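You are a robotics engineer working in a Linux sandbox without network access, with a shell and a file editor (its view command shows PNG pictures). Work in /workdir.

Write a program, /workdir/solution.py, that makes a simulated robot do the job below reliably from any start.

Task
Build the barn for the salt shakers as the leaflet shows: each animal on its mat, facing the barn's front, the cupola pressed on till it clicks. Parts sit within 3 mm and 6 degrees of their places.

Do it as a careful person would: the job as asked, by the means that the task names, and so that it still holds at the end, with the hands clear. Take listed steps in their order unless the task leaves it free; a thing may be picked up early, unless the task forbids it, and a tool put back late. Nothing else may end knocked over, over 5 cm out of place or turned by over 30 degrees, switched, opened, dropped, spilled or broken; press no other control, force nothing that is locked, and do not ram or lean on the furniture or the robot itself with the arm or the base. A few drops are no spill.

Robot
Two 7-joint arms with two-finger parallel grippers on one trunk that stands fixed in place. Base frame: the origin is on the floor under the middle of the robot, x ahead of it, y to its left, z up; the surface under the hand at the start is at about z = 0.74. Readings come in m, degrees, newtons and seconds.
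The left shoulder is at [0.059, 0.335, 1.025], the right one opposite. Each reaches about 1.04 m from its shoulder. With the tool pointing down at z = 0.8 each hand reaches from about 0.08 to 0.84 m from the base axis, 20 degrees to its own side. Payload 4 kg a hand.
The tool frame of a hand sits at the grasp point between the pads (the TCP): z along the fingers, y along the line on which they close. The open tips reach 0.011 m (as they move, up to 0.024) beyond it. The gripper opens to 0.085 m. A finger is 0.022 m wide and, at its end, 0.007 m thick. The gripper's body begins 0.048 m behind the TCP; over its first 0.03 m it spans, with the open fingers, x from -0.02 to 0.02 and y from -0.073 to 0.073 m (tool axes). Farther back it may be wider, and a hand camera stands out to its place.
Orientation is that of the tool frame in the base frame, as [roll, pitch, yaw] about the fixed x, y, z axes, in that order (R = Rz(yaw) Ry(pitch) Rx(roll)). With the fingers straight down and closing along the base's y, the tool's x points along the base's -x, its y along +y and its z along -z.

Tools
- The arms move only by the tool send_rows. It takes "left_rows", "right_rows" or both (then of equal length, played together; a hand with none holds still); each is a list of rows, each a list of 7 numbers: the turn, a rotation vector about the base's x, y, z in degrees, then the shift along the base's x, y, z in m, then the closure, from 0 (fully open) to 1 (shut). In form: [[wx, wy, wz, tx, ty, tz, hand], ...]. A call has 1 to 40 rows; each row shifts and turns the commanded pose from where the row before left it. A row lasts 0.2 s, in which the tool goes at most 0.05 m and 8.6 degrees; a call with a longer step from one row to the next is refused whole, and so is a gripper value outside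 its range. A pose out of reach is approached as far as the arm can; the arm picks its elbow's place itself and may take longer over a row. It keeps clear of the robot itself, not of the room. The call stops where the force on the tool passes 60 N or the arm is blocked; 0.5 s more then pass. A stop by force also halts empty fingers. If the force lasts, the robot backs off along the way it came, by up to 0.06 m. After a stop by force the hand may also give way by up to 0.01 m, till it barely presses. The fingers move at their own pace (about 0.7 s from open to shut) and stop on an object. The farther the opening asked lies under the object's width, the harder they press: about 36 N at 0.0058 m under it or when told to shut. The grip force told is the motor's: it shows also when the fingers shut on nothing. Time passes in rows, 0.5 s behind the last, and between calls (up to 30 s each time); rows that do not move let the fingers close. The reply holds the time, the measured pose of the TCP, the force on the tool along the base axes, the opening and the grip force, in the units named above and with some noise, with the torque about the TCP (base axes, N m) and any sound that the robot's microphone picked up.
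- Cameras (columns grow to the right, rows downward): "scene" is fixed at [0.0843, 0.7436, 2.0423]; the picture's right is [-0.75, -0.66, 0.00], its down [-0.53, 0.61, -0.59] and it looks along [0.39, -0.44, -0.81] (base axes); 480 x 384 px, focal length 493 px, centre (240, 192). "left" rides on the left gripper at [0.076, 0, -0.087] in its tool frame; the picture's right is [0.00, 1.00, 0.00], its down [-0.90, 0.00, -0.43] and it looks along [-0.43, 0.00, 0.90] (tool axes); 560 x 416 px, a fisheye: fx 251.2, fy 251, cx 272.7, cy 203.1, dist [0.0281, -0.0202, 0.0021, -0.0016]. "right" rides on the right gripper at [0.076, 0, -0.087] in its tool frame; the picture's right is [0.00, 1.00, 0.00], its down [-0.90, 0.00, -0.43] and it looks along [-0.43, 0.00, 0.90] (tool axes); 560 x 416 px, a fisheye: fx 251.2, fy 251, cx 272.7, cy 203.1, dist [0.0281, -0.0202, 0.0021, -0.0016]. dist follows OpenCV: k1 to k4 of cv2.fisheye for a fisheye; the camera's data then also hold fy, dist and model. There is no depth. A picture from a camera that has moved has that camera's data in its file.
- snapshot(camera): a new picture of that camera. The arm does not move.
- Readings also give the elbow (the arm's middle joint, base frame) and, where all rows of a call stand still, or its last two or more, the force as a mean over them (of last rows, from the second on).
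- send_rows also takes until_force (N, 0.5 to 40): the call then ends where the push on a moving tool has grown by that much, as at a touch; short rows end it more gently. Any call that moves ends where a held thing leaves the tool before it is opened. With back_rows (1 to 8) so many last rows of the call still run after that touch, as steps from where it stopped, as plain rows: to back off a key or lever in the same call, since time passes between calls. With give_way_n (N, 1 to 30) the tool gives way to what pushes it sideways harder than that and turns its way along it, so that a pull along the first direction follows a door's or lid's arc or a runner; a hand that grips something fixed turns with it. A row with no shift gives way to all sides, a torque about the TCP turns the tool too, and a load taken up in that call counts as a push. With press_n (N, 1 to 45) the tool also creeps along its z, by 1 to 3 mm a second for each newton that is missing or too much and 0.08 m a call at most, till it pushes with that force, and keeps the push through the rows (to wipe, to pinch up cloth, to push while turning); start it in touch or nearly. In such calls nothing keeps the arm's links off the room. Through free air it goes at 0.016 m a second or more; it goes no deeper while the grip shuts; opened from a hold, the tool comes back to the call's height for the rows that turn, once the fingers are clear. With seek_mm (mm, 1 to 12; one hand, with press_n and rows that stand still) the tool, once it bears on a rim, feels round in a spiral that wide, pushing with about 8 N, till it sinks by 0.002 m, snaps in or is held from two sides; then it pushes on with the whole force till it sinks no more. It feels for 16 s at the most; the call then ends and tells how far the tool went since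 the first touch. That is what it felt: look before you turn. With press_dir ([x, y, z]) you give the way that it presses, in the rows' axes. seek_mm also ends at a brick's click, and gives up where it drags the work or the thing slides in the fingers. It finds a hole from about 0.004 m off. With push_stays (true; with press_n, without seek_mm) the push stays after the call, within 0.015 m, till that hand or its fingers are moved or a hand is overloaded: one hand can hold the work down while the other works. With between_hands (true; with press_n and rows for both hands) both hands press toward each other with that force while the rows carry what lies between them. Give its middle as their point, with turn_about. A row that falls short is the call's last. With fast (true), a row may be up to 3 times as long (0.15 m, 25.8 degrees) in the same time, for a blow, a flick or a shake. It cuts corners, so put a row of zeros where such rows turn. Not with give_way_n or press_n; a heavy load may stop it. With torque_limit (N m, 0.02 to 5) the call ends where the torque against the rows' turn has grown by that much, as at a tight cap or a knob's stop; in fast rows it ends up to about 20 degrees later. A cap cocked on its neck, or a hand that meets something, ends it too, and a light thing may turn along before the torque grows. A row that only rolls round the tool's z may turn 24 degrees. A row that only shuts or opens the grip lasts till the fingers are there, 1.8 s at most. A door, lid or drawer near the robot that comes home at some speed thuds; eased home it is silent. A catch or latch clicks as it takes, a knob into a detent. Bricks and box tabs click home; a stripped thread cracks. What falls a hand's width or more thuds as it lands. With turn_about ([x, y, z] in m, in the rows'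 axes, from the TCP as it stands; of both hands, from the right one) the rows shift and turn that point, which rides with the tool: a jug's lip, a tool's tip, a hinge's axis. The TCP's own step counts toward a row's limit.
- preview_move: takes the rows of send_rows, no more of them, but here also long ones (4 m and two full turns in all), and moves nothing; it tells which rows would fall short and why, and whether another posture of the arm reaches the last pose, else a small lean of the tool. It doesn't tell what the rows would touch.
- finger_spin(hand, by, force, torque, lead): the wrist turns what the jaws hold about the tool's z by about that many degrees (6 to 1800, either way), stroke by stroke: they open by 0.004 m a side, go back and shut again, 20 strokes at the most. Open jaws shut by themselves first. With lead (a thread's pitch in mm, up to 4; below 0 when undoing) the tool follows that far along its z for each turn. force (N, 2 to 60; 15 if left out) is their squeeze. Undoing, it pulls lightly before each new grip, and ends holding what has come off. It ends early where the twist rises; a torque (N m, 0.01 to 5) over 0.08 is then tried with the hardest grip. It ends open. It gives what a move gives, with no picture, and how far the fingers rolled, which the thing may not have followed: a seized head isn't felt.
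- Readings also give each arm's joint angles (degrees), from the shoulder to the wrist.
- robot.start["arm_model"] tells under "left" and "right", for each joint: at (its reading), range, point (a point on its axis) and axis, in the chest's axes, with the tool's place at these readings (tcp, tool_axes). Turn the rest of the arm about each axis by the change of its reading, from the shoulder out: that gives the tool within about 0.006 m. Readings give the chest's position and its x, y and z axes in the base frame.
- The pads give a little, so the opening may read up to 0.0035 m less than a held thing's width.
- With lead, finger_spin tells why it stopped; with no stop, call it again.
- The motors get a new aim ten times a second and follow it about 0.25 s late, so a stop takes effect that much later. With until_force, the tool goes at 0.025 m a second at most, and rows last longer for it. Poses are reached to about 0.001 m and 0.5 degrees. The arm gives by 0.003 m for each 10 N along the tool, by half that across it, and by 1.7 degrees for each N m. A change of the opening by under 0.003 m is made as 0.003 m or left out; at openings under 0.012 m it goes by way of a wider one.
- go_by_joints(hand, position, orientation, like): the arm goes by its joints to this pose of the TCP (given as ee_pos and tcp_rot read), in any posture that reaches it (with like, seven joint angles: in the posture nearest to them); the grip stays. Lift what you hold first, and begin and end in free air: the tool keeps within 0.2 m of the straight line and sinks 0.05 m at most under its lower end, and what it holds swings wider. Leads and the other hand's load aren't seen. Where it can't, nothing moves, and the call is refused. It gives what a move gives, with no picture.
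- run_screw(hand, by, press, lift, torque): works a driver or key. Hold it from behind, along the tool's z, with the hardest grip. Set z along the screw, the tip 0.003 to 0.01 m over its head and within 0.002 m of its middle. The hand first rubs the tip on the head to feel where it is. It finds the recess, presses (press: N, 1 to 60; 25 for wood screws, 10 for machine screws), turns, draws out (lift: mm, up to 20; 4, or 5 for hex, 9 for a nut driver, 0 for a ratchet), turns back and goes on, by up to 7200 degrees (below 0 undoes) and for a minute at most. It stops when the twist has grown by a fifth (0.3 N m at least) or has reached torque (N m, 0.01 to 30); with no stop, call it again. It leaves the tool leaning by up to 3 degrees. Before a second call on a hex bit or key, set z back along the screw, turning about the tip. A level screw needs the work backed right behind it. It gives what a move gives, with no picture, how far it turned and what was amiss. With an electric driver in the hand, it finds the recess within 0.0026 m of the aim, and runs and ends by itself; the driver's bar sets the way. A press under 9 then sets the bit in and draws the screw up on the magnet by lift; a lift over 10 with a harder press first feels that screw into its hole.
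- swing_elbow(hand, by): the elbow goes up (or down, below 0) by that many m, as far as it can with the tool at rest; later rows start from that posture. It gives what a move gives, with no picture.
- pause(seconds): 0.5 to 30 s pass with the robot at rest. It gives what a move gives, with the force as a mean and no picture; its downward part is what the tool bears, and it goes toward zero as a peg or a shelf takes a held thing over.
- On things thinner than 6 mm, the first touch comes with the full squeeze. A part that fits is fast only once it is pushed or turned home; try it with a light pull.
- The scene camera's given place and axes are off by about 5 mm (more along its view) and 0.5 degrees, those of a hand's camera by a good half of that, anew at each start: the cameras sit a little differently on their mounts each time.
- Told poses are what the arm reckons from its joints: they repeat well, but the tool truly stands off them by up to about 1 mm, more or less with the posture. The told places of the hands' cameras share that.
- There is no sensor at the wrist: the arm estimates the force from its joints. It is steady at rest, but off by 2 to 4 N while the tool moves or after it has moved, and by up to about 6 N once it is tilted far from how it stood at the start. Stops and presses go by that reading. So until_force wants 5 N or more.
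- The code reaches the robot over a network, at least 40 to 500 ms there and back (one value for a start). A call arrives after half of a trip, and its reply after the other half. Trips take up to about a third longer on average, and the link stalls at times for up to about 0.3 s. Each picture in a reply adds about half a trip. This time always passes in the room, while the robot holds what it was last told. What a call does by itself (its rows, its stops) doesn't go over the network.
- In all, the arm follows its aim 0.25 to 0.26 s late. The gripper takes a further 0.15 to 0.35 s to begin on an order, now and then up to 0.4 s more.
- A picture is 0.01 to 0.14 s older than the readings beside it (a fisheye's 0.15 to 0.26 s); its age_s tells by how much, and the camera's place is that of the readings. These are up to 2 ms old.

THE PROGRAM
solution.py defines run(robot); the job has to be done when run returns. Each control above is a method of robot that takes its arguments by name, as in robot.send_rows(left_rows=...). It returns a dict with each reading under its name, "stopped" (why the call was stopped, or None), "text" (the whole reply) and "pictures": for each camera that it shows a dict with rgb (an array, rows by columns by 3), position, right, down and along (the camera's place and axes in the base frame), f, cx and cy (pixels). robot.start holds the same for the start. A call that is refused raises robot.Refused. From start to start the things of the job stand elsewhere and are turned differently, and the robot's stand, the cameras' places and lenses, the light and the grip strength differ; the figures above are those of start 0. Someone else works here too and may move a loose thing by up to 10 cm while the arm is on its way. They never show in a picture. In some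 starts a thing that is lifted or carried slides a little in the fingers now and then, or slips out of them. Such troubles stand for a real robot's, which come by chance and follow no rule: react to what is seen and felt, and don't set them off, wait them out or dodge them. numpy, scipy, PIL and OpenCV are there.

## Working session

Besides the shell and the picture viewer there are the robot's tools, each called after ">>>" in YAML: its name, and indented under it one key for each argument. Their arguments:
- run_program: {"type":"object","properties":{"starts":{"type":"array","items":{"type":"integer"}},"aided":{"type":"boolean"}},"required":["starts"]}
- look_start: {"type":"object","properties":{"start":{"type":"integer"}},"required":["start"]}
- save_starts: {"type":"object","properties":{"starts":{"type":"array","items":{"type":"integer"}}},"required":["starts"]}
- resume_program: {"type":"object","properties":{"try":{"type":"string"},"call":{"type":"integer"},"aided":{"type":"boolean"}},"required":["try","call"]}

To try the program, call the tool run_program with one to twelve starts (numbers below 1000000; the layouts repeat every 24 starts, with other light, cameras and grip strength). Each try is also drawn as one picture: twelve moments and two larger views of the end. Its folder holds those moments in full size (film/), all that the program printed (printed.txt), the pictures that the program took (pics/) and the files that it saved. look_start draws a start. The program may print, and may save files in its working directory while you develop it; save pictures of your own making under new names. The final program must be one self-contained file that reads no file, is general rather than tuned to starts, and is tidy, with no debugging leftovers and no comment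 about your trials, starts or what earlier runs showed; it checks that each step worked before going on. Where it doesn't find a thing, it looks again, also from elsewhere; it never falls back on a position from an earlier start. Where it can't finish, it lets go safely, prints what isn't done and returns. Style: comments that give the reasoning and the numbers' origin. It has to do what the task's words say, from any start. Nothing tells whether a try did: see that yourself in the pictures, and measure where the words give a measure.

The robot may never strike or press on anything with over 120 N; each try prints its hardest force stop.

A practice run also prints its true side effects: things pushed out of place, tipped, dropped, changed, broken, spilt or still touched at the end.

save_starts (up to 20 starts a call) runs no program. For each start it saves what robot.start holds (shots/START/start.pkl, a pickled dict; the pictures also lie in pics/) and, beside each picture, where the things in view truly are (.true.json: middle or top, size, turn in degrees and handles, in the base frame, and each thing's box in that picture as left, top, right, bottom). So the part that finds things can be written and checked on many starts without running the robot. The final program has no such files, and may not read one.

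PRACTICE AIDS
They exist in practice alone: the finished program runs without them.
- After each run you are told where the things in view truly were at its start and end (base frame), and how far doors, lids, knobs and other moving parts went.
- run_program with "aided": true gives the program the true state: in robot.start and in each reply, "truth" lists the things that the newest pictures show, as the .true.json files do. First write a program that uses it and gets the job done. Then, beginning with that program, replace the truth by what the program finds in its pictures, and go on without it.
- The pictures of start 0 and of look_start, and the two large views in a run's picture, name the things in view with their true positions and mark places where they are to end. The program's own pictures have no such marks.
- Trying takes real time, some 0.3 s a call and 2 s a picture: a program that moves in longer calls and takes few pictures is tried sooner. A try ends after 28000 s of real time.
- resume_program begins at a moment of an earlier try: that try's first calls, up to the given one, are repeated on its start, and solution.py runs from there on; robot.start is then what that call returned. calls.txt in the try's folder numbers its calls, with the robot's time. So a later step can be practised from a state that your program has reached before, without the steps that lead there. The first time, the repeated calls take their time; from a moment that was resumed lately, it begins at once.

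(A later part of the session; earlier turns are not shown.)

```bash
cd /workdir; cat build.py
```

```text
"python build.py [dev [stop=NAME] [test=NAME] [resume=RUN:KEY[:k]]]"
import sys,glob,pickle,base64
s=''.join(open(f).read() for f in sorted(glob.glob('/workdir/src/*.py')))
a=dict(x.split('=') for x in sys.argv[2:])
if sys.argv[1:2]==['dev']:
    o=open('/workdir/dev/overlay.py').read()
    if 'stop' in a: o=o.replace('_STOP = None','_STOP = %r'%a['stop'])
    if 'drops' in a: o=o.replace('_DROPS = None','_DROPS = '+a['drops'])
    if 'test' in a: o=o.replace('_TEST = None','_TEST = %r'%open('/workdir/dev/test_%s.py'%a['test']).read())
    if 'resume' in a:
        run,key,*k=a['resume'].split(':'); c=pickle.load(open(f'/workdir/runs/{run}/dev.pkl','rb'))['ckpt']
        item=[i for i in c.items() if i[0][1]==key][int(k[0]) if k else 0]; print('resume at call',item[0][0])
        o=o.replace('_RESUME = None','_RESUME = %r'%base64.b64encode(pickle.dumps(item)).decode())
    s+=o
open('/workdir/solution.py','w').write(s); compile(s,'solution.py','exec'); print(len(s.splitlines()),'lines')
```

```bash
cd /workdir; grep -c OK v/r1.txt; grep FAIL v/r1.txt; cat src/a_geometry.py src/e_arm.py
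```

```text
136
8 8 FAIL cow: the cow is not quite in its place base [540. 108. 760. -95.] moves 4 shoves 0 cpu 4s []
10 10 FAIL back wall: the back wall has no grasp that takes it to its place base [ 550.  -85.  760. -100.] moves 4 shoves 0 cpu 10s []
13 13 FAIL cow: the cow is not quite in its place base [590. -10. 760. -90.] moves 6 shoves 0 cpu 59s []
14 14 FAIL vane: the vane has no grasp that takes it to its place base [530. -25. 760. -80.] moves 23 shoves 0 cpu 114s [(3.4, 'roof')]
32 8 FAIL vane: the vane has no grasp that takes it to its place base [ 570.   65.  760. -100.] moves 19 shoves 0 cpu 182s []
42 18 FAIL base: there is no room to build the barn within reach base [ 754. -165.  760.  -36.] moves 0 shoves 0 cpu 2s []
51 3 FAIL vane: there is no clear way for the right hand base [550.  20. 760. -90.] moves 21 shoves 0 cpu 106s []
78 6 FAIL vane: the vane has no grasp that takes it to its place base [ 610.  -10.  760. -100.] moves 19 shoves 1 cpu 160s []
93 21 FAIL vane: the vane has no grasp that takes it to its place base [570.   5. 760. -90.] moves 19 shoves 0 cpu 63s []
101 5 FAIL back wall: there is no clear way for the left hand base [470. -25. 760. -90.] moves 3 shoves 0 cpu 19s [(7.7, 'base')]
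106 10 FAIL back wall: the back wall has no grasp that takes it to its place base [ 590. -100.  760.  -80.] moves 3 shoves 0 cpu 18s []
117 21 FAIL vane: the vane has no grasp that takes it to its place base [ 570.  -25.  760. -100.] moves 19 shoves 0 cpu 58s []
119 23 FAIL base: the base has no grasp that takes it to its place base [ 873. -125.  760. -177.] moves 4 shoves 0 cpu 27s []
145 1 FAIL vane: the vane has no grasp that takes it to its place base [ 530.  -10.  760. -100.] moves 22 shoves 1 cpu 93s []
import collections
import contextlib
import copy
import functools
import itertools
import math

import cv2
import numpy as np
from scipy import fft
from scipy.spatial import ConvexHull
from scipy.spatial.transform import Rotation

# ----------------------------------------------------------------------------
# Poses and solids. All lengths are mm and all angles degrees; a pose is a 4x4.
# ----------------------------------------------------------------------------


def pose(x=0.0, y=0.0, z=0.0, yaw=0.0, pitch=0.0, roll=0.0):
    (ca, sa), (cb, sb), (cc, sc) = ((math.cos(a), math.sin(a)) for a in map(math.radians, (yaw, pitch, roll)))
    return np.array([[ca * cb, ca * sb * sc - sa * cc, ca * sb * cc + sa * sc, x],
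                     [sa * cb, sa * sb * sc + ca * cc, sa * sb * cc - ca * sc, y],
                     [-sb, cb * sc, cb * cc, z], [0, 0, 0, 1]])


def frame(origin, axes):
    T = np.eye(4)
    T[:3, :3], T[:3, 3] = axes, origin
    return T


def inv(T):
    return np.linalg.inv(T)     # transposing would let rounding errors grow from move to move


def apply(T, points):
    return np.asarray(points, float) @ T[:3, :3].T + T[:3, 3]


def shifted(T, by):
    return frame(T[:3, 3] + by, T[:3, :3])


def raised(T, by):
    return shifted(T, (0, 0, by))


def spin(rotvec):
    return cv2.Rodrigues(np.radians(np.array(rotvec, float)))[0]


def turn_between(A, B):
    """The rotation vector, in the outer axes, that turns pose A into pose B."""
    return Rotation.from_matrix(B[:3, :3] @ A[:3, :3].T).as_rotvec(degrees=True)


def apart(A, B):
    """Distance and angle between two poses."""
    return norm(B[:3, 3] - A[:3, 3]), norm(turn_between(A, B))


def within(A, B, distance, turn):
    return bool(np.all(np.less(apart(A, B), (distance, turn))))


def heading(T):
    return math.degrees(math.atan2(T[1, 0], T[0, 0]))


def wrap(angle):
    return (angle + 180) % 360 - 180


def norm(v):
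    return float(np.linalg.norm(v))


def unit(v):
    return np.asarray(v, float) / norm(v)


def angle(u, v):
    return math.degrees(math.acos(min(max(unit(u) @ unit(v), -1), 1)))


def bounds(things):
    """The low and the high corner of the box round some (shape, pose) things."""
    points = np.concatenate([apply(T, shape.skin(12)) for shape, T in things])
    return points.min(0), points.max(0)


def between(A, B, step, turn):
    """Poses from after A up to B on the straight way, at most a step and a turn apart."""
    count = max(1, *np.ceil(np.divide(apart(A, B), (step, turn))))
    shift, rotvec = B[:3, 3] - A[:3, 3], turn_between(A, B)
    return [frame(A[:3, 3] + t * shift, spin(t * rotvec) @ A[:3, :3]) for t in np.arange(1, count + 1) / count]


class Hull:
    """A convex solid with flat faces. As paint it only recolours what it encloses."""

    def __init__(self, points, colour, paint=False):
        hull = ConvexHull(points)
        planes = np.unique(hull.equations.round(5), axis=0)
        self.normals, self.offsets = planes[:, :3], -planes[:, 3]
        self.corners = hull.points[hull.vertices]
        self.triangles = hull.points[hull.simplices]
        self.colour, self.paint = np.float32(colour), paint

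    def outside(self, points):
        """How far the points are outside (a lower bound); negative inside."""
        return (self.normals @ points.T - self.offsets[:, None]).max(0)

    def skin(self, step):
        """Points all over the surface, about a step apart."""
        points = []
        for a, b, c in self.triangles:
            n = int(max(norm(b - a), norm(c - a), norm(c - b)) / step) + 1
            i, j = np.tril_indices(n + 1)
            points.append(a + np.outer(i, b - a) / n + np.outer(j, c - b) / n)
        return np.concatenate(points)

    def cast(self, eye, x, y):
        """Inverse depth (0 for a miss) and normal of what the rays (x, y, 1) of a
        pinhole at the pose `eye` hit. A plane's inverse depth is linear in x and y."""
        gaps = self.offsets - self.normals @ eye[:3, 3]
        front = gaps < 0
        if not front.any():
            return None
        k = np.float32(self.normals @ eye[:3, :3] / np.where(gaps == 0, 1e-6, gaps)[:, None])[:, :, None, None]
        planes = k[:, 0] * x + (k[:, 1] * y + k[:, 2])
        entries = planes[front]
        near = entries.min(0)
        hit = near > planes[~front].max(0, initial=0)
        return near * hit, lambda where: self.normals[front][entries[:, where].argmin(0)]


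class Egg:
    """An ellipsoid, turned about its centre by roll, pitch and yaw."""

    def __init__(self, centre, radii, colour, roll=0, pitch=0, yaw=0, paint=False):
        self.centre, self.radii = np.array(centre, float), np.array(radii, float)
        self.axes = pose(yaw=yaw, pitch=pitch, roll=roll)[:3, :3]
        self.squash = (self.axes / self.radii).T        # maps it onto the unit ball
        self.corners = self.centre + np.array(list(itertools.product(*zip(-self.radii, self.radii)))) @ self.axes.T
        self.colour, self.paint = np.float32(colour), paint

    def outside(self, points):
        q = (points - self.centre) @ self.squash.T
        size = np.linalg.norm(q, axis=-1) + 1e-9
        return size * (size - 1) / (np.linalg.norm(q / self.radii, axis=-1) + 1e-9)

    def skin(self, step):
        n = int(13 * (self.radii.max() / step) ** 2) + 12
        z = np.linspace(-1, 1, n)
        turn, r = 2.39996 * np.arange(n), np.sqrt(1 - z * z)       # the golden angle spreads them evenly
        return self.centre + (np.c_[r * np.cos(turn), r * np.sin(turn), z] * self.radii) @ self.axes.T

    def cast(self, eye, x, y):
        start = self.squash @ (eye[:3, 3] - self.centre)
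        far = start @ start - 1
        if far <= 0:
            return None
        rays = [m[0] * x + (m[1] * y + m[2]) for m in self.squash @ eye[:3, :3]]
        along = -sum(s * r for s, r in zip(start, rays))
        root = along * along - far * sum(r * r for r in rays)
        near = np.float32((along + np.sqrt(np.abs(root))) / far * ((root > 0) & (along > 0)))

        def normal(where):
            n = (start + np.stack([r[where] for r in rays], -1) / near[where][:, None]) @ self.squash
            return n / np.linalg.norm(n, axis=1, keepdims=True)
        return near, normal


def box(x, y, z, colour, paint=False):
    """A box; each extent is a (low, high) pair, or a full size about zero."""
    return Hull(list(itertools.product(*[(-e / 2, e / 2) if np.isscalar(e) else e for e in (x, y, z)])), colour, paint)


def around(middle, size):
    return middle - size / 2, middle + size / 2


def plate(outline, thickness, colour, paint=False):
    """An (x, z) outline given a thickness along y."""
    sides = (-thickness / 2, thickness / 2) if np.isscalar(thickness) else thickness
    return Hull([(x, y, z) for x, z in outline for y in sides], colour, paint)


def mirrored(outline):
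    return list(outline) + [(-x, z) for x, z in outline]


def lathe(profile, colour, x=0, y=0, sides=24, paint=False):
    """A round solid about an upright axis, from (radius, z) pairs."""
    turns = np.arange(sides) * 2 * np.pi / sides
    grow = 2 / (1 + math.cos(math.pi / sides))      # so that the polygon has the circle's mean width
    return Hull([(x + grow * r * math.cos(a), y + grow * r * math.sin(a), z) for r, z in profile for a in turns],
                colour, paint)


class Shape:
    """A rigid thing made of solids."""

    def __init__(self, *solids, shaded=True):
        self.solids, self.shaded = solids, shaded
        self.matter = [s for s in solids if not s.paint]
        corners = np.concatenate([s.corners for s in self.matter])
        self.low, self.high = corners.min(0), corners.max(0)
        self.corners = np.array(list(itertools.product(*zip(self.low, self.high))))
        self.middle, self.radius = (self.low + self.high) / 2, norm(self.high - self.low) / 2
        self.lows, self.highs = (np.array([end(s.corners, axis=0) for s in self.matter]) for end in (np.min, np.max))
        self.skins = {}

    def outside(self, points):
        return np.min([s.outside(points) for s in self.matter], axis=0)

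    def nearest(self, points, limit):
        """The least distance of any of the points, if that is under the limit."""
        far = max(limit, 0)
        for axis in (2, 1, 0):
            points = points[np.abs(points[:, axis] - self.middle[axis]) < self.high[axis] - self.middle[axis] + far]
            if not len(points):
                return limit
        near = np.all((self.lows < points.max(0) + far) & (self.highs > points.min(0) - far), axis=1)
        return min((self.matter[index].outside(points).min() for index in np.flatnonzero(near)), default=limit)

    def skin(self, step):
        """Points all over the surface. The corners come first, so that thinning out keeps them."""
        if step not in self.skins:
            points = np.concatenate([s.corners for s in self.matter] + [s.skin(step) for s in self.matter])
            points = points[np.abs(self.outside(points)) < 0.5]
            self.skins[step] = points[np.unique(np.round(points / (0.6 * step)), axis=0, return_index=True)[1]]
        return self.skins[step]


class Room:
    """Things, as (shape, pose), to keep clear of."""

    def __init__(self, things):
        self.things = [(shape, inv(T)) for shape, T in things]
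        corners = np.array([apply(T, shape.corners) for shape, T in things]).reshape(-1, 8, 3)
        self.low, self.high = corners.min(1), corners.max(1)

    def gaps(self, things, limit):
        """The distance, up to a limit, of each pair that may be nearer than that; below 0 where they overlap."""
        far = max(limit, 0)
        for shape, T in things:
            corners = apply(T, shape.corners)
            for index in np.flatnonzero(np.all((self.low < corners.max(0) + far) & (self.high > corners.min(0) - far), axis=1)):
                other, back = self.things[index]
                skin = shape.skin(12 if limit >= 15 else max(2.5, round(shape.radius / 25)))
                yield other.nearest(apply(back @ T, skin), limit)

    def gap(self, things, limit):
        return min([limit, *self.gaps(things, limit)])

    def clears(self, things, gap):
        return all(found >= gap for found in self.gaps(things, gap))


# ----------------------------------------------------------------------------
# The arms: what they reach, how they get round things, and the calls that move them.
# ----------------------------------------------------------------------------


class Setback(Exception):
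    """Something went wrong that a new look and another try may put right."""


class Missing(Setback):
    """A thing is not where it was thought to be. `last` is its last known pose, if it is not in the scene."""

    def __init__(self, name, why, last=None):
        super().__init__(f"the {name} {why}")
        self.name, self.last = name, last


DOWN = pose(pitch=180)      # a tool that points down, with its camera on the robot's side
REACH = 731                 # shoulder to wrist; 735 would be the stretched arm
CRUISE_GAP = 20             # kept on the way: errors of a far look (3) and of a fast row (5), with room to spare
LOADED_GAP = 28             # and room for a load to slide down in the fingers
NEAR_GAP = 3                # kept in slow, straight moves among things that were seen from close by


def coordinates(T, near):
    """Position, lean (a level rotation vector) and yaw of a tool, with the yaw within half a turn of `near`."""
    axis = np.cross((0, 0, -1), T[:3, 2])
    lean = axis / (norm(axis) + 1e-12) * angle((0, 0, -1), T[:3, 2])
    yaw = heading(spin(-lean) @ T[:3, :3] @ DOWN[:3, :3])
    return np.array([*T[:3, 3], *lean[:2], near + wrap(yaw - near)])


def tool_at(c):
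    return frame(c[:3], spin((c[3], c[4], 0))) @ pose(yaw=c[5]) @ DOWN


class Arm:
    """An arm's geometry, reckoned with the elbow up. The robot swings it outward, which only gives more room."""

    def __init__(self, side):
        self.sign = 1 if side == "left" else -1
        self.shoulder = np.array([59, 335 * self.sign, 1025])
        self.home = pose(370, 490 * self.sign, 1110, 150 * self.sign) @ DOWN     # over the top of anything on the table

    def wrist(self, T):
        """The wrist's centre, from the shoulder."""
        return T[:3, 3] - WRIST_BACK * T[:3, 2] - self.shoulder

    def joints(self, T):
        x, y, z = self.wrist(T)
        span = min(max(math.hypot(x, y, z), 200), UPPER_ARM + FOREARM - 1e-6)
        bearing, rise = math.degrees(math.atan2(y, x)), math.degrees(math.atan2(z, math.hypot(x, y)))
        j2 = 90 - rise - math.degrees(math.acos((UPPER_ARM ** 2 + span ** 2 - FOREARM ** 2) / (2 * UPPER_ARM * span)))
        j4 = math.degrees(math.acos((span ** 2 - UPPER_ARM ** 2 - FOREARM ** 2) / (2 * UPPER_ARM * FOREARM)))
        R = pose(yaw=bearing, pitch=j2 + j4)[:3, :3].T @ T[:3, :3]
        j5, j6, j7 = (math.degrees(math.atan2(*p)) for p in
                      ((R[1, 2], R[0, 2]), (math.hypot(R[0, 2], R[1, 2]), R[2, 2]), (-R[2, 1], R[2, 0])))
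        return [-self.sign * bearing, j2, 0, j4, self.sign * j5, j6, self.sign * j7]

    def ease(self, T):
        """1 for a pose well within all limits, 0 at the edge of one, below 0 beyond it. The joints' ranges are
        cut by what the elbow's outward swing takes; the wrist stays off the trunk and over the table."""
        wrist = self.wrist(T)
        span, (x, y, _) = norm(wrist), wrist + self.shoulder
        if span > REACH:
            return -1
        j5, j6, j7 = self.joints(T)[4:]
        return min(1, (REACH - span) / 50, (span - 280) / 50, (x - 220) / 50, (630 - abs(y)) / 40, (y * self.sign + 260) / 80,
                   (125 - abs(j5)) / 30, (j6 - 10) / 15, (113 - j6) / 10, (j7 + 150) / 25, (172 - j7) / 25)

    def links(self, T):
        j1, j2, _, j4 = self.joints(T)[:4]
        upper = pose(*self.shoulder, -self.sign * j1, j2)
        return list(zip(LINKS, (upper, upper @ pose(z=UPPER_ARM, pitch=j4))))

    def coordinates(self, T, j7=None):
        """A tool's coordinates, with the yaw counted in whole turns as the last joint has to make them."""
        j1, *_, usual = self.joints(T)
        return coordinates(T, self.sign * (180 - j1 - (usual if j7 is None else j7)))

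    def leg(self, a, b, step):
        """Poses between two sets of coordinates, drawn in toward the shoulder where they are out of reach."""
        count = math.ceil(max(norm((b - a)[:3]) / step, (norm((b - a)[3:5]) + abs(b[5] - a[5])) / 8))
        poses = [tool_at(a + (b - a) * (i + 1) / count) for i in range(count)]
        return [shifted(T, self.wrist(T) * min(REACH / norm(self.wrist(T)) - 1, 0)) for T in poses]

    def route(self, start, goal, body, room, cruising, j7=None):
        """The lowest clear way, as three lists of poses: straight up, across, straight down. None if there is none."""
        a, b = self.coordinates(start, j7), self.coordinates(goal)
        rising, sinking = (min(NEAR_GAP, room.gap(body(T), NEAR_GAP + 1) - 1) for T in (start, goal))

        def clear(poses, gap):
            return all(room.clears(body(T), gap) and self.joints(T)[5] < 115 and norm(self.wrist(T)) > 255 for T in poses)
        for level in np.arange(min(a[2], b[2]), max(a[2], b[2]) + 250, 25):
            top, over = (np.r_[c[:2], max(c[2], level), c[3:]] for c in (a, b))
            up, across, down = self.leg(a, top, 15), self.leg(top, over, 36), self.leg(over, b, 15)
            if clear((up[-1:] or [start]) + across[::-1], cruising) and clear(up, rising) and clear(down, sinking):
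                return up, across, down
        return None


class Link:
    """The line to the robot, with its latest readings."""

    def __init__(self, robot):
        self.robot, self.reading = robot, robot.start
        self.clicks = 0

    def call(self, control, **arguments):
        try:
            self.reading = getattr(self.robot, control)(**arguments)
        except self.robot.Refused as refusal:
            raise Setback(f"the robot refused {control}: {refusal}") from None
        self.clicks += any(line.startswith("heard") and ("snap" in line or "click" in line)
                           for line in self.reading["text"].splitlines())
        return self.reading


class Hand:
    """One hand: its commanded pose and opening, its camera, and the thing that it holds."""

    def __init__(self, link, side):
        self.link, self.side, self.arm = link, side, Arm(side)
        self.aim, self.opening = self.pose, OPEN
        self.mount = MOUNT
        self.load = self.grasp = None       # the name of what it holds, and how

    def read(self, key):
        return self.link.reading[f"{self.side}_{key}"]

    @property
    def pose(self):
        return pose(*np.multiply(self.read("ee_pos"), 1000), *self.read("tcp_rot")[::-1])

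    @property
    def width(self):
        return min(1000 * self.read("width"), OPEN)

    @property
    def flipped(self):
        """Whether the wrist has bent through straight to its other side, where its joints' stops are not as reckoned."""
        return self.read("joint angles")[5] < 0

    @property
    def held(self):
        """The load's pose in the tool frame."""
        return inv(self.grasp.tool)

    def body(self, T, width=None, load=None):
        """All that moves with the tool, at a pose of it: as it is now, or with another opening and (shape, pose) load."""
        if width is None:
            width, load = self.width, self.load and (SHAPES[self.load], self.held)
        things = [(gripper(round(width)), T), (WRIST, T), *self.arm.links(T)]
        return [(load[0], T @ load[1]), *things] if load else things

    def check_load(self, path=()):
        """The thinnest thing held is 3 thick, so fingers that are nearer than 1.2 are empty.
        On a path, the hand goes on for about two rows after it has lost its load."""
        if self.load and self.width < 1.2:
            name, self.load, path = self.load, None, path or [self.pose]
            row = np.argmin([apart(T, self.pose)[0] for T in path])
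            raise Missing(name, "has slipped out of the fingers", path[max(row - 2, 0)] @ self.held)

    def send(self, path, **options):
        """Go through poses, one a row, and tell why the move was stopped, or None."""
        closure = min(max(1 - self.opening / OPEN, 0), 1)
        rows = [[*turn_between(A, B), *(B[:3, 3] - A[:3, 3]) / 1000, closure] for A, B in zip([self.aim, *path], path)]
        for first in range(0, len(rows), 40):
            reply = self.link.call("send_rows", **{f"{self.side}_rows": np.array(rows[first:first + 40]).tolist()}, **options)
            self.aim = self.pose if reply["stopped"] else path[:first + 40][-1]
            if "left the tool" in (reply["stopped"] or ""):
                self.link.call("pause", seconds=1)      # the fingers take 0.7 s to shut
            self.check_load(path)
            if reply["stopped"]:
                return reply["stopped"]
        return None

    def follow(self, path):
        """Go through free air and come to rest; three still rows let the lag run out."""
        goal = path[-1]
        for _ in range(3):
            stopped = self.send([*path, goal, goal, goal])
            if stopped:
                raise Setback(f"the {self.side} hand was stopped: {stopped}")
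            off, turned = apart(self.pose, goal)
            if off < 1.6 and turned < 0.8:
                return
            self.aim = self.pose
            if off > 12 or turned > 6:
                break
            path = between(self.aim, goal, 10, 4)
        raise Setback(f"the {self.side} hand stays {off:.0f} mm and {turned:.0f} degrees off its aim")

    def move(self, goal, step=20):
        self.follow(between(self.aim, goal, step, step / 5))

    def feel(self, path, force=7):
        """Go slowly along a straight path until the tool meets something; tell whether it did.
        The force reading wanders by 2 to 4 N in a move, so less than 7 would stop it for nothing."""
        start, way = self.aim, path[-1][:3, 3] - self.aim[:3, 3]
        if not self.send([*path, path[-1]], until_force=force):
            return False
        # After a touch the commanded pose lies on the path, as far along as the tool got.
        self.aim = shifted(start, way * ((self.pose - start)[:3, 3] @ way) / (way @ way))
        return True

    def press(self, force, **options):
        """Push straight down for three seconds."""
        self.send([self.aim] * 15, press_n=force, press_dir=[0, 0, -1], **options)
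        self.aim = self.pose

    def rise(self):
        """Go straight up to the height of the home, or as far as the arm can."""
        self.send(between(self.aim, raised(self.aim, max(self.arm.home[2, 3] - self.aim[2, 3], 1)), 40, 8))

    def unfold(self):
        """Go home by the joints, elbow up. That way is not straight, so the hand has to be high up."""
        home = self.arm.home
        self.link.call("go_by_joints", hand=self.side, position=(home[:3, 3] / 1000).tolist(), like=self.arm.joints(home),
                       orientation=Rotation.from_matrix(home[:3, :3]).as_euler("xyz", degrees=True).tolist())
        self.aim = self.pose

    def open_to(self, opening):
        """An opening of 0 grips: the fingers stop on what is between them."""
        self.opening = opening
        self.send([self.aim])

    def snapshot(self):
        """The camera's data, and the tool's pose that goes with them."""
        data = self.link.robot.snapshot(camera=self.side)["pictures"][self.side]
        u, _, v = np.linalg.svd(np.c_[data["right"], data["down"], data["along"]])
        return data, frame(1000 * np.array(data["position"]), u @ v) @ inv(MOUNT)

    def picture(self, shot=None):
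        data, tool = shot or self.snapshot()
        return Picture(data, tool @ self.mount, [(gripper(round(self.width)), tool)])

    def calibrate(self, shots):
        """Find how the camera sits from the open fingers, which stay put in pictures while all else blurs away."""
        data = {**shots[0][0], "rgb": np.mean([data["rgb"] for data, _ in shots], axis=0)}
        found = fit([(gripper(OPEN), np.eye(4))], DOWN, [Picture(data, DOWN @ MOUNT, [])],
                    freedom=(3, 3, 3, 1, 1, 1), levels=(8, 4, 2, 1))
        self.mount = inv(found.pose) @ DOWN @ MOUNT
```

```bash
cd /workdir; cat src/c_vision.py src/d_search.py
```

```text
# ----------------------------------------------------------------------------
# Vision: draw the shapes where they are thought to be, and move them until the
# drawing's edges lie on the picture's. Edges are taken relative to the colours
# around them, so that neither exposure nor colour cast changes them.
# ----------------------------------------------------------------------------

FISHEYE_REACH = 1.10    # rad off the axis at which the fisheye's round frame begins


class Picture:
    """A hand camera's picture, with the true pose of the camera and what rode on the hand."""

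    def __init__(self, data, camera, riders, blur=0.8):
        self.rgb = np.float32(data["rgb"])
        self.lens = {key: data[key] for key in ("f", "fy", "cx", "cy", "dist")}
        self.camera, self.riders, self.blur = camera, riders, blur

    def pixels(self, rays):
        """Where rays (in the camera's axes) meet the picture, and whether they do."""
        lens = self.lens
        off = np.hypot(rays[..., 0], rays[..., 1]) + 1e-9
        theta = np.arctan2(off, rays[..., 2])
        bent = theta * np.polyval([*lens["dist"][::-1], 1], theta * theta) / off
        u, v = lens["f"] * bent * rays[..., 0] + lens["cx"] - 0.5, lens["fy"] * bent * rays[..., 1] + lens["cy"] - 0.5
        height, width = self.rgb.shape[:2]
        inside = (theta < FISHEYE_REACH) & (u > 1) & (v > 1) & (u < width - 2) & (v < height - 2)
        return np.float32(u), np.float32(v), inside

    def shows(self, points):
        return self.pixels(apply(inv(self.camera), points))[2]

    def move(self, by):
        """Take the picture to have been made from a slightly different pose."""
        self.camera, self.riders = by @ self.camera, [(shape, by @ T) for shape, T in self.riders]


class View:
    """A pinhole camera with square pixels of `pitch` rad; pixel (0, 0) looks along (left, top, 1)."""

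    def __init__(self, eye, pitch, left, top, width, height):
        self.eye, self.pitch, self.left, self.top = eye, pitch, left, top
        self.width, self.height = width, height
        self.x = np.float32(left + pitch * np.arange(width))[None, :]
        self.y = np.float32(top + pitch * np.arange(height))[:, None]

    def finer(self, times):
        inset = self.pitch * (1 - 1 / times) / 2
        return View(self.eye, self.pitch / times, self.left - inset, self.top - inset,
                    self.width * times, self.height * times)

    def rays(self):
        return np.dstack(np.broadcast_arrays(self.x, self.y, np.float32(1)))

    def window(self, points):
        """Rows and columns that cover points given in the view's axes, or None."""
        depth = points[:, 2]
        if depth.max() <= 1:
            return None
        if depth.min() <= 1:
            return slice(0, self.height), slice(0, self.width)
        at = (points[:, :2] / depth[:, None] - (self.left, self.top)) / self.pitch
        (c0, r0), (c1, r1) = np.maximum(at.min(0), 0), np.minimum(at.max(0) + 1, (self.width, self.height))
        return (slice(int(r0), int(r1)), slice(int(c0), int(c1))) if int(c0) < int(c1) and int(r0) < int(r1) else None

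    def take(self, picture):
        """The picture as this view would have taken it, and where it has any."""
        u, v, inside = picture.pixels(self.rays() @ np.float32(self.eye[:3, :3].T @ picture.camera[:3, :3]))
        shrink = self.pitch * picture.lens["f"]
        rgb = cv2.GaussianBlur(picture.rgb, (0, 0), 0.35 * shrink) if shrink > 1.5 else picture.rgb
        return cv2.remap(rgb, u, v, cv2.INTER_CUBIC, borderMode=cv2.BORDER_REPLICATE), inside


def aimed(origin, target):
    """A camera pose that looks at the target, with the world's up at the picture's top."""
    along = unit(target - origin)
    right = unit(np.cross(along + (1e-4, 0, 0), (0, 0, 1)))
    right = unit(right - along * (right @ along))
    return frame(origin, np.c_[right, np.cross(along, right), along])


def draw(view, things):
    """Colour, inverse depth and index (-1 for bare table) of the (shape, pose) things."""
    size = view.height, view.width
    colour, light = np.empty((*size, 3), np.float32), np.ones(size, np.float32)
    colour[:] = TABLE_GREY
    near, owner = np.zeros(size, np.float32), np.full(size, -1, np.int16)
    for index, (shape, T) in enumerate(things):
        eye = inv(T) @ view.eye
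        seen = inv(eye)
        if view.window(apply(seen, shape.corners)) is None:
            continue
        for solid in shape.solids:
            window = view.window(apply(seen, solid.corners))
            if window is None:
                continue
            x, y = view.x[:, window[1]], view.y[window[0]]
            if solid.paint:
                rows, columns = np.nonzero(owner[window] == index)
                points = np.c_[x[0, columns], y[rows, 0], np.ones(len(rows))] / near[window][rows, columns, None]
                inside = solid.outside(apply(eye, points)) < 0
                colour[window][rows[inside], columns[inside]] = solid.colour
                continue
            hit = solid.cast(eye, x, y)
            if hit is not None:
                ahead = hit[0] > near[window]
                near[window][ahead], owner[window][ahead], colour[window][ahead] = hit[0][ahead], index, solid.colour
                # The room is lit from above: in the pictures an upright face has 0.68 of a top's brightness.
                light[window][ahead] = 0.68 + 0.32 * (hit[1](ahead) @ T[2, :3]) if shape.shaded else 1
    return colour * light[..., None], near, owner


# Brightness and two colour differences. Colour counts more, since shadows leave it alone.
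OPPONENTS = np.float32([[1 / 3, 1 / 3, 1 / 3], [1.2, -1.2, 0], [0.5, 0.5, -1]])


def slopes(image):
    return [cv2.Sobel(image, cv2.CV_32F, *order, scale=1 / 8) for order in ((1, 0), (0, 1))]


def edges(rgb, blur):
    """Six gradients a pixel, scaled so that any clear edge has about the same strength."""
    level = cv2.blur(cv2.blur(rgb, (21, 21)), (21, 21)) + 25       # the 25 keeps grain out of the blacks
    g = np.dstack([(s / level) @ OPPONENTS.T for s in slopes(cv2.GaussianBlur(rgb, (0, 0), blur))])
    return g / np.sqrt(cv2.GaussianBlur((g * g).sum(2), (0, 0), 2.5) + 0.025 ** 2)[..., None]


def grown(mask, by):
    return cv2.dilate(np.uint8(mask), cv2.getStructuringElement(cv2.MORPH_ELLIPSE, (2 * by + 1,) * 2)) > 0


def framing(picture, things, coarseness):
    """A view that holds what a picture shows of some things, or None. Coarseness 1 keeps the picture's detail."""
    points = np.concatenate([apply(T, shape.skin(12)) for shape, T in things])
    points = points[picture.shows(points)]
    if len(points) < 4:
        return None
    origin = picture.camera[:3, 3]
    towards = points - origin
    eye = aimed(origin, origin + (towards / np.linalg.norm(towards, axis=1, keepdims=True)).mean(0))
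    local = apply(inv(eye), points)
    flat = np.clip(local[:, :2] / np.maximum(local[:, 2:], 1), -1.6, 1.6)
    pitch = coarseness / picture.lens["f"]
    margin = 8 * pitch + 0.02
    low, span = flat.min(0) - margin, np.ptp(flat, axis=0) + 2 * margin
    pitch = max(pitch, coarseness * math.sqrt(span.prod() / 150000))
    return View(eye, pitch, *low, *(int(s / pitch) for s in span))


class Match:
    """The drawn edges of some things in one picture, as 3D points that can be moved over it."""

    CELL = 7    # px; within a cell the drawn and the seen edges are taken to differ by one factor

    def __init__(self, picture, things, others, coarseness):
        self.count = 0
        view = self.view = framing(picture, things, coarseness)
        if view is None:
            return
        times = int(np.clip(math.sqrt(120000 / (view.width * view.height)), 1, 3))
        colour, near, owner = draw(view.finer(times), things + others + picture.riders)
        size = view.width, view.height
        own = (owner >= 0) & (owner < len(things))
        own_near = cv2.resize(cv2.dilate(near * own, np.ones((times, times), np.uint8)), size, interpolation=cv2.INTER_NEAREST_EXACT)
        other_near = cv2.resize(near * ~own, size, interpolation=cv2.INTER_NEAREST_EXACT)
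        rgb, inside = view.take(picture)
        # An edge moves with the surface in front. Where that is another thing's, it tells nothing of ours.
        spread = cv2.dilate(own_near, cv2.getStructuringElement(cv2.MORPH_ELLIPSE, (7, 7)))
        usable = (spread > 0) & ~grown((other_near > 1.04 * spread) & (spread > 0) | ~inside, 3)
        self.rgb, self.drawn = rgb, cv2.resize(colour, size, interpolation=cv2.INTER_AREA)
        self.seen = edges(rgb, 0.8)
        drawn = edges(self.drawn, math.hypot(0.8, picture.blur / (view.pitch * picture.lens["f"])))
        strength = cv2.GaussianBlur((drawn * drawn).sum(2), (0, 0), 1)
        rows, columns = np.nonzero(usable & (strength > 0.15))
        self.count = len(rows)
        if self.count == 0:
            return
        self.edges = drawn[rows, columns]
        self.slopes = np.stack([s[rows, columns] for s in slopes(drawn)], -1)
        self.points = apply(view.eye, view.rays()[rows, columns] / spread[rows, columns, None])
        self.cells = np.unique(rows // self.CELL * 10000 + columns // self.CELL, return_inverse=True)[1]

    def compare(self, move):
        """The seen edges under the points after a move, and the points in the view's axes."""
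        view = self.view
        local = apply(inv(view.eye) @ move, self.points)
        at = np.float32((local[:, :2] / local[:, 2:] - (view.left, view.top)) / view.pitch)
        at = np.pad(at, ((0, -len(at) % 64), (0, 0))).reshape(-1, 64, 2)
        seen = [cv2.remap(self.seen[..., k:k + 3], at, None, cv2.INTER_CUBIC) for k in (0, 3)]
        return np.dstack(seen).reshape(-1, 6)[:self.count], local

    def step(self, move, pivot):
        """Gauss-Newton's matrix and right side for a further shift and turn in the axes of `pivot`."""
        seen, local = self.compare(move)
        cells = self.cells
        both, drawn2, seen2 = (np.bincount(cells, (a * b).sum(1)) for a, b in
                               ((seen, self.edges), (self.edges, self.edges), (seen, seen)))
        gain = np.clip(both / (drawn2 + 1e-9), 0, 1.5)
        misfit = (seen2 - gain * both) / np.bincount(cells)
        weight = (1 / (0.1 + np.maximum(misfit, 0)))[cells]
        gain = gain[cells]
        pivot = inv(self.view.eye) @ pivot
        axes = pivot[:3, :3].T
        motion = np.concatenate([np.broadcast_to(axes, (self.count, 3, 3)),
                                 np.cross(axes, (local - pivot[:3, 3])[:, None]) * (math.pi / 180)], 1)
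        flow = (motion[..., :2] - motion[..., 2:] * (local[:, :2] / local[:, 2:])[:, None]) \
            / (local[:, 2, None, None] * self.view.pitch)
        J = (self.slopes @ flow.transpose(0, 2, 1) * (gain * np.sqrt(weight))[:, None, None]).reshape(-1, 6)
        residual = ((seen - gain[:, None] * self.edges) * np.sqrt(weight)[:, None]).ravel()
        return J.T @ J, -J.T @ residual, (flow * flow).sum(2).mean(0) ** 0.5

    def sums(self, move):
        seen = self.compare(move)[0]
        return np.array([(seen * self.edges).sum(), (self.edges ** 2).sum(), (seen ** 2).sum()])


Fit = collections.namedtuple("Fit", "pose score")      # the score, from -1 to 1, tells how well the edges agree

ON_TABLE = (30, 30, 0, 0, 0, 30)
SHARED_PIXELS = 60      # neighbouring pixels err together: this many count as one measurement


def fit(parts, guess, pictures, others=(), freedom=ON_TABLE, pivot=None, levels=(3, 1.7, 1)):
    """Refine the pose of a rigid group of (shape, pose in the group) from coarse to fine. `freedom` holds the standard
    deviations of the guess, 0 for what is known: shifts along and turns about the axes of a pivot, by default level ones."""
    free = np.flatnonzero(freedom)
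    prior = 1 / np.array(freedom, float)[free] ** 2
    T, gone, pivot = guess, np.zeros(6), pose(*guess[:3, 3]) if pivot is None else pivot
    for coarseness in levels:
        things = [(shape, T @ place) for shape, place in parts]
        matches = [m for m in (Match(p, things, list(others), coarseness) for p in pictures) if m.count > 20]
        if not matches:
            return Fit(T, 0)
        drawn_at = inv(T)
        for _ in range(12):
            steps = [m.step(T @ drawn_at, pivot) for m in matches]
            H = sum(s[0] for s in steps)[np.ix_(free, free)] / SHARED_PIXELS + np.diag(prior)
            delta = np.zeros(6)
            delta[free] = np.linalg.solve(H, sum(s[1] for s in steps)[free] / SHARED_PIXELS - prior * gone[free])
            pixels = max(norm(s[2] * delta) for s in steps)
            delta *= min(1, 1.5 / (pixels + 1e-9))
            gone += delta
            T, pivot = pivot @ frame(delta[:3], spin(delta[3:])) @ inv(pivot) @ T, pivot @ pose(*delta[:3])
            if pixels < 0.03:
                break
    both, drawn2, seen2 = sum(m.sums(T @ drawn_at) for m in matches)
    return Fit(T, both / math.sqrt(drawn2 * seen2 + 1e-9))


# ----------------------------------------------------------------------------
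# Search: slide drawings of a thing over a picture that has been bent into a
# view straight down. Such a view changes slowly with the thing's distance from
# the point under the camera and not at all with its bearing, so one set of
# drawings serves a whole ring of tiles.
# ----------------------------------------------------------------------------

TILE = 80       # px; a drawing takes the middle half, which leaves half a tile to slide over


def overhead(origin, drop, grain, ahead, size):
    """A view straight down with pixels of `grain` mm at `drop` below, centred `ahead` along x."""
    half = grain * (size - 1) / 2
    return View(frame(origin, np.diag([1, -1, -1])), grain / drop, (ahead - half) / drop, -half / drop, size, size)


def spectrum(edge_image, weight):
    return fft.rfft2(np.dstack([edge_image, weight]).transpose(2, 0, 1))


def unexplained(picture, view, known):
    """The picture's edges in a view, less those that the known things account for."""
    rgb, inside = view.take(picture)
    colour, _, owner = draw(view, known + picture.riders)
    seen, drawn = edges(rgb, 1.0), edges(colour, 1.2)
    both, drawn2 = (cv2.GaussianBlur((e * drawn).sum(2), (0, 0), 1.5) for e in (seen, drawn))
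    seen -= np.clip(both / (drawn2 + 0.02), 0, 1.5)[..., None] * drawn
    return seen * ~grown(~inside | (owner >= len(known)), 2)[..., None]


class Pattern:
    """The looks of a group of (shape, pose) parts in one way of resting on the table."""

    def __init__(self, parts, rest):
        corners = np.concatenate([apply(rest @ place, shape.corners) for shape, place in parts])
        self.middle = (corners.min(0) + corners.max(0)) / 2
        self.radius = norm(np.ptp(corners, axis=0)) / 2
        self.parts, self.centred = parts, shifted(rest, -self.middle)
        self.grain = max(2.2, self.radius / 20)
        self.turns = 24 if self.radius < 60 else 40
        # Tiles lie half a tile apart, or closer for a thing so tall that its looks change quickly.
        self.stride = TILE // 2 if np.ptp(corners[:, 2]) < 200 else 6
        self.drawn = {}

    def drawings(self, drop, ahead):
        """Spectra of the group's edges and outline, turned step by step, `ahead` of a camera."""
        if (drop, ahead) in self.drawn:
            return self.drawn[drop, ahead]
        view = overhead((0, 0, drop), drop, self.grain, ahead, TILE).finer(2)
        spectra = []
        for yaw in np.arange(self.turns) * 360 / self.turns:
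            T = pose(ahead, yaw=yaw) @ self.centred
            colour, _, owner = draw(view, [(shape, T @ place) for shape, place in self.parts])
            e = edges(cv2.resize(colour, (TILE, TILE), interpolation=cv2.INTER_AREA), 1.1)
            spectra.append(spectrum(e / norm(e), np.float32(grown(owner[::2, ::2] >= 0, 2))).conj())
        return self.drawn.setdefault((drop, ahead), np.complex64(spectra))

    def sightings(self, picture, known, centre, reach):
        """(score, pose) of the best match in each tile of a picture within reach of a centre."""
        origin = picture.camera[:3, 3]
        drop, span = origin[2] - self.middle[2], self.grain * self.stride
        if drop < 60:
            return []
        # Look out to where the table is seen at 35 degrees.
        rings = int(min(1.4 * drop, norm(centre[:2] - origin[:2]) + reach) / span + 1.5)
        size = 2 * rings * self.stride + TILE
        seen = unexplained(picture, overhead(origin, drop, self.grain, 0, size), known)
        shifts = np.arange(-self.stride // 2, self.stride // 2 + 1)
        found = []
        for ring in range(rings):
            bearings = math.ceil(2 * math.pi * (ring + 0.3)) if ring else 1
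            for bearing in np.arange(bearings) * 360 / bearings:
                tile = pose(*origin[:2], self.middle[2], bearing) @ pose(ring * span)
                if norm(tile[:2, 3] - centre[:2]) > reach + 0.7 * span or not picture.shows(tile[:3, 3]):
                    continue
                turn = tile[:2, :2].T          # the picture's rows run against y
                start = (size - 1) / 2 + turn @ (np.array([ring * self.stride, 0]) - (TILE - 1) / 2)
                across, down = (cv2.warpAffine(seen[..., k:k + 3], np.c_[turn, start], (TILE, TILE),
                                               flags=cv2.INTER_LINEAR | cv2.WARP_INVERSE_MAP) for k in (0, 3))
                e = np.dstack([a * across + b * down for a, b in np.float32(turn.T)])
                product = spectrum(e, (e * e).sum(2)) * self.drawings(1.2 ** round(math.log(drop, 1.2)), ring * span)
                both, energy = (fft.irfft2(p)[:, shifts][:, :, shifts] for p in (product[:, :6].sum(1), product[:, 6]))
                score = both / np.sqrt(np.abs(energy) + 20)
                step, row, column = np.unravel_index(score.argmax(), score.shape)
                T = tile @ pose(self.grain * shifts[column], -self.grain * shifts[row], yaw=step * 360 / self.turns)
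                if norm(T[:2, 3] - centre[:2]) < reach:
                    found.append((float(score.max()), T @ self.centred))
        return found


def candidates(parts, rests, pictures, known, centre, reach):
    """Likely poses, best first, each with the place of the camera that saw it.
    A sighting counts more where another picture agrees with it."""
    found = []
    for rest in rests:
        pattern = Pattern(parts, rest)
        found += [(score, index, T) for index, picture in enumerate(pictures)
                  for score, T in pattern.sightings(picture, known, centre, reach)]
    found = sorted(found, key=lambda f: -f[0])[:60]
    close = max(12, pattern.radius / 6)

    def backing(index, T):
        return max((s for s, i, U in found if i != index and norm(U[:3, 3] - T[:3, 3]) < close), default=0)
    kept = []
    for _, index, T in sorted(found, key=lambda f: -f[0] - 0.5 * backing(*f[1:])):
        if not any(within(T, U, close, 25) for U, _ in kept):
            kept.append((T, pictures[index].camera[:3, 3]))
    return kept


def presence(things, pictures, others, doubt=0):
    """How well (-1 to 1) the things account for what the others leave unexplained where they stand.
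    The less of them the pictures show, the nearer this is to `doubt`."""
    sums = np.zeros(3)
    for picture in pictures:
        view = framing(picture, things, 1.5)
        if view is None:
            continue
        rgb, inside = view.take(picture)
        (without, _, hider), (colour, _, owner) = (draw(view, picture.riders + others + more) for more in ([], things))
        seen, without, drawn = edges(rgb, 0.8), edges(without, 1.1), edges(colour, 1.1)
        change = ((drawn - without) ** 2).sum(2) > 0.05
        change &= ~grown(~inside | (owner >= 0) & (owner < len(picture.riders)), 2)
        seen, drawn = (seen - 0.8 * without)[change], (drawn - without)[change]
        sums += (seen * drawn).sum(), (seen * seen).sum(), (drawn * drawn).sum()
    # The 25 is the strength of a few mm of edge: a scrap that happens to fit proves nothing.
    return (sums[0] + 25 * doubt) / math.sqrt((sums[1] + 25) * (sums[2] + 25))
```

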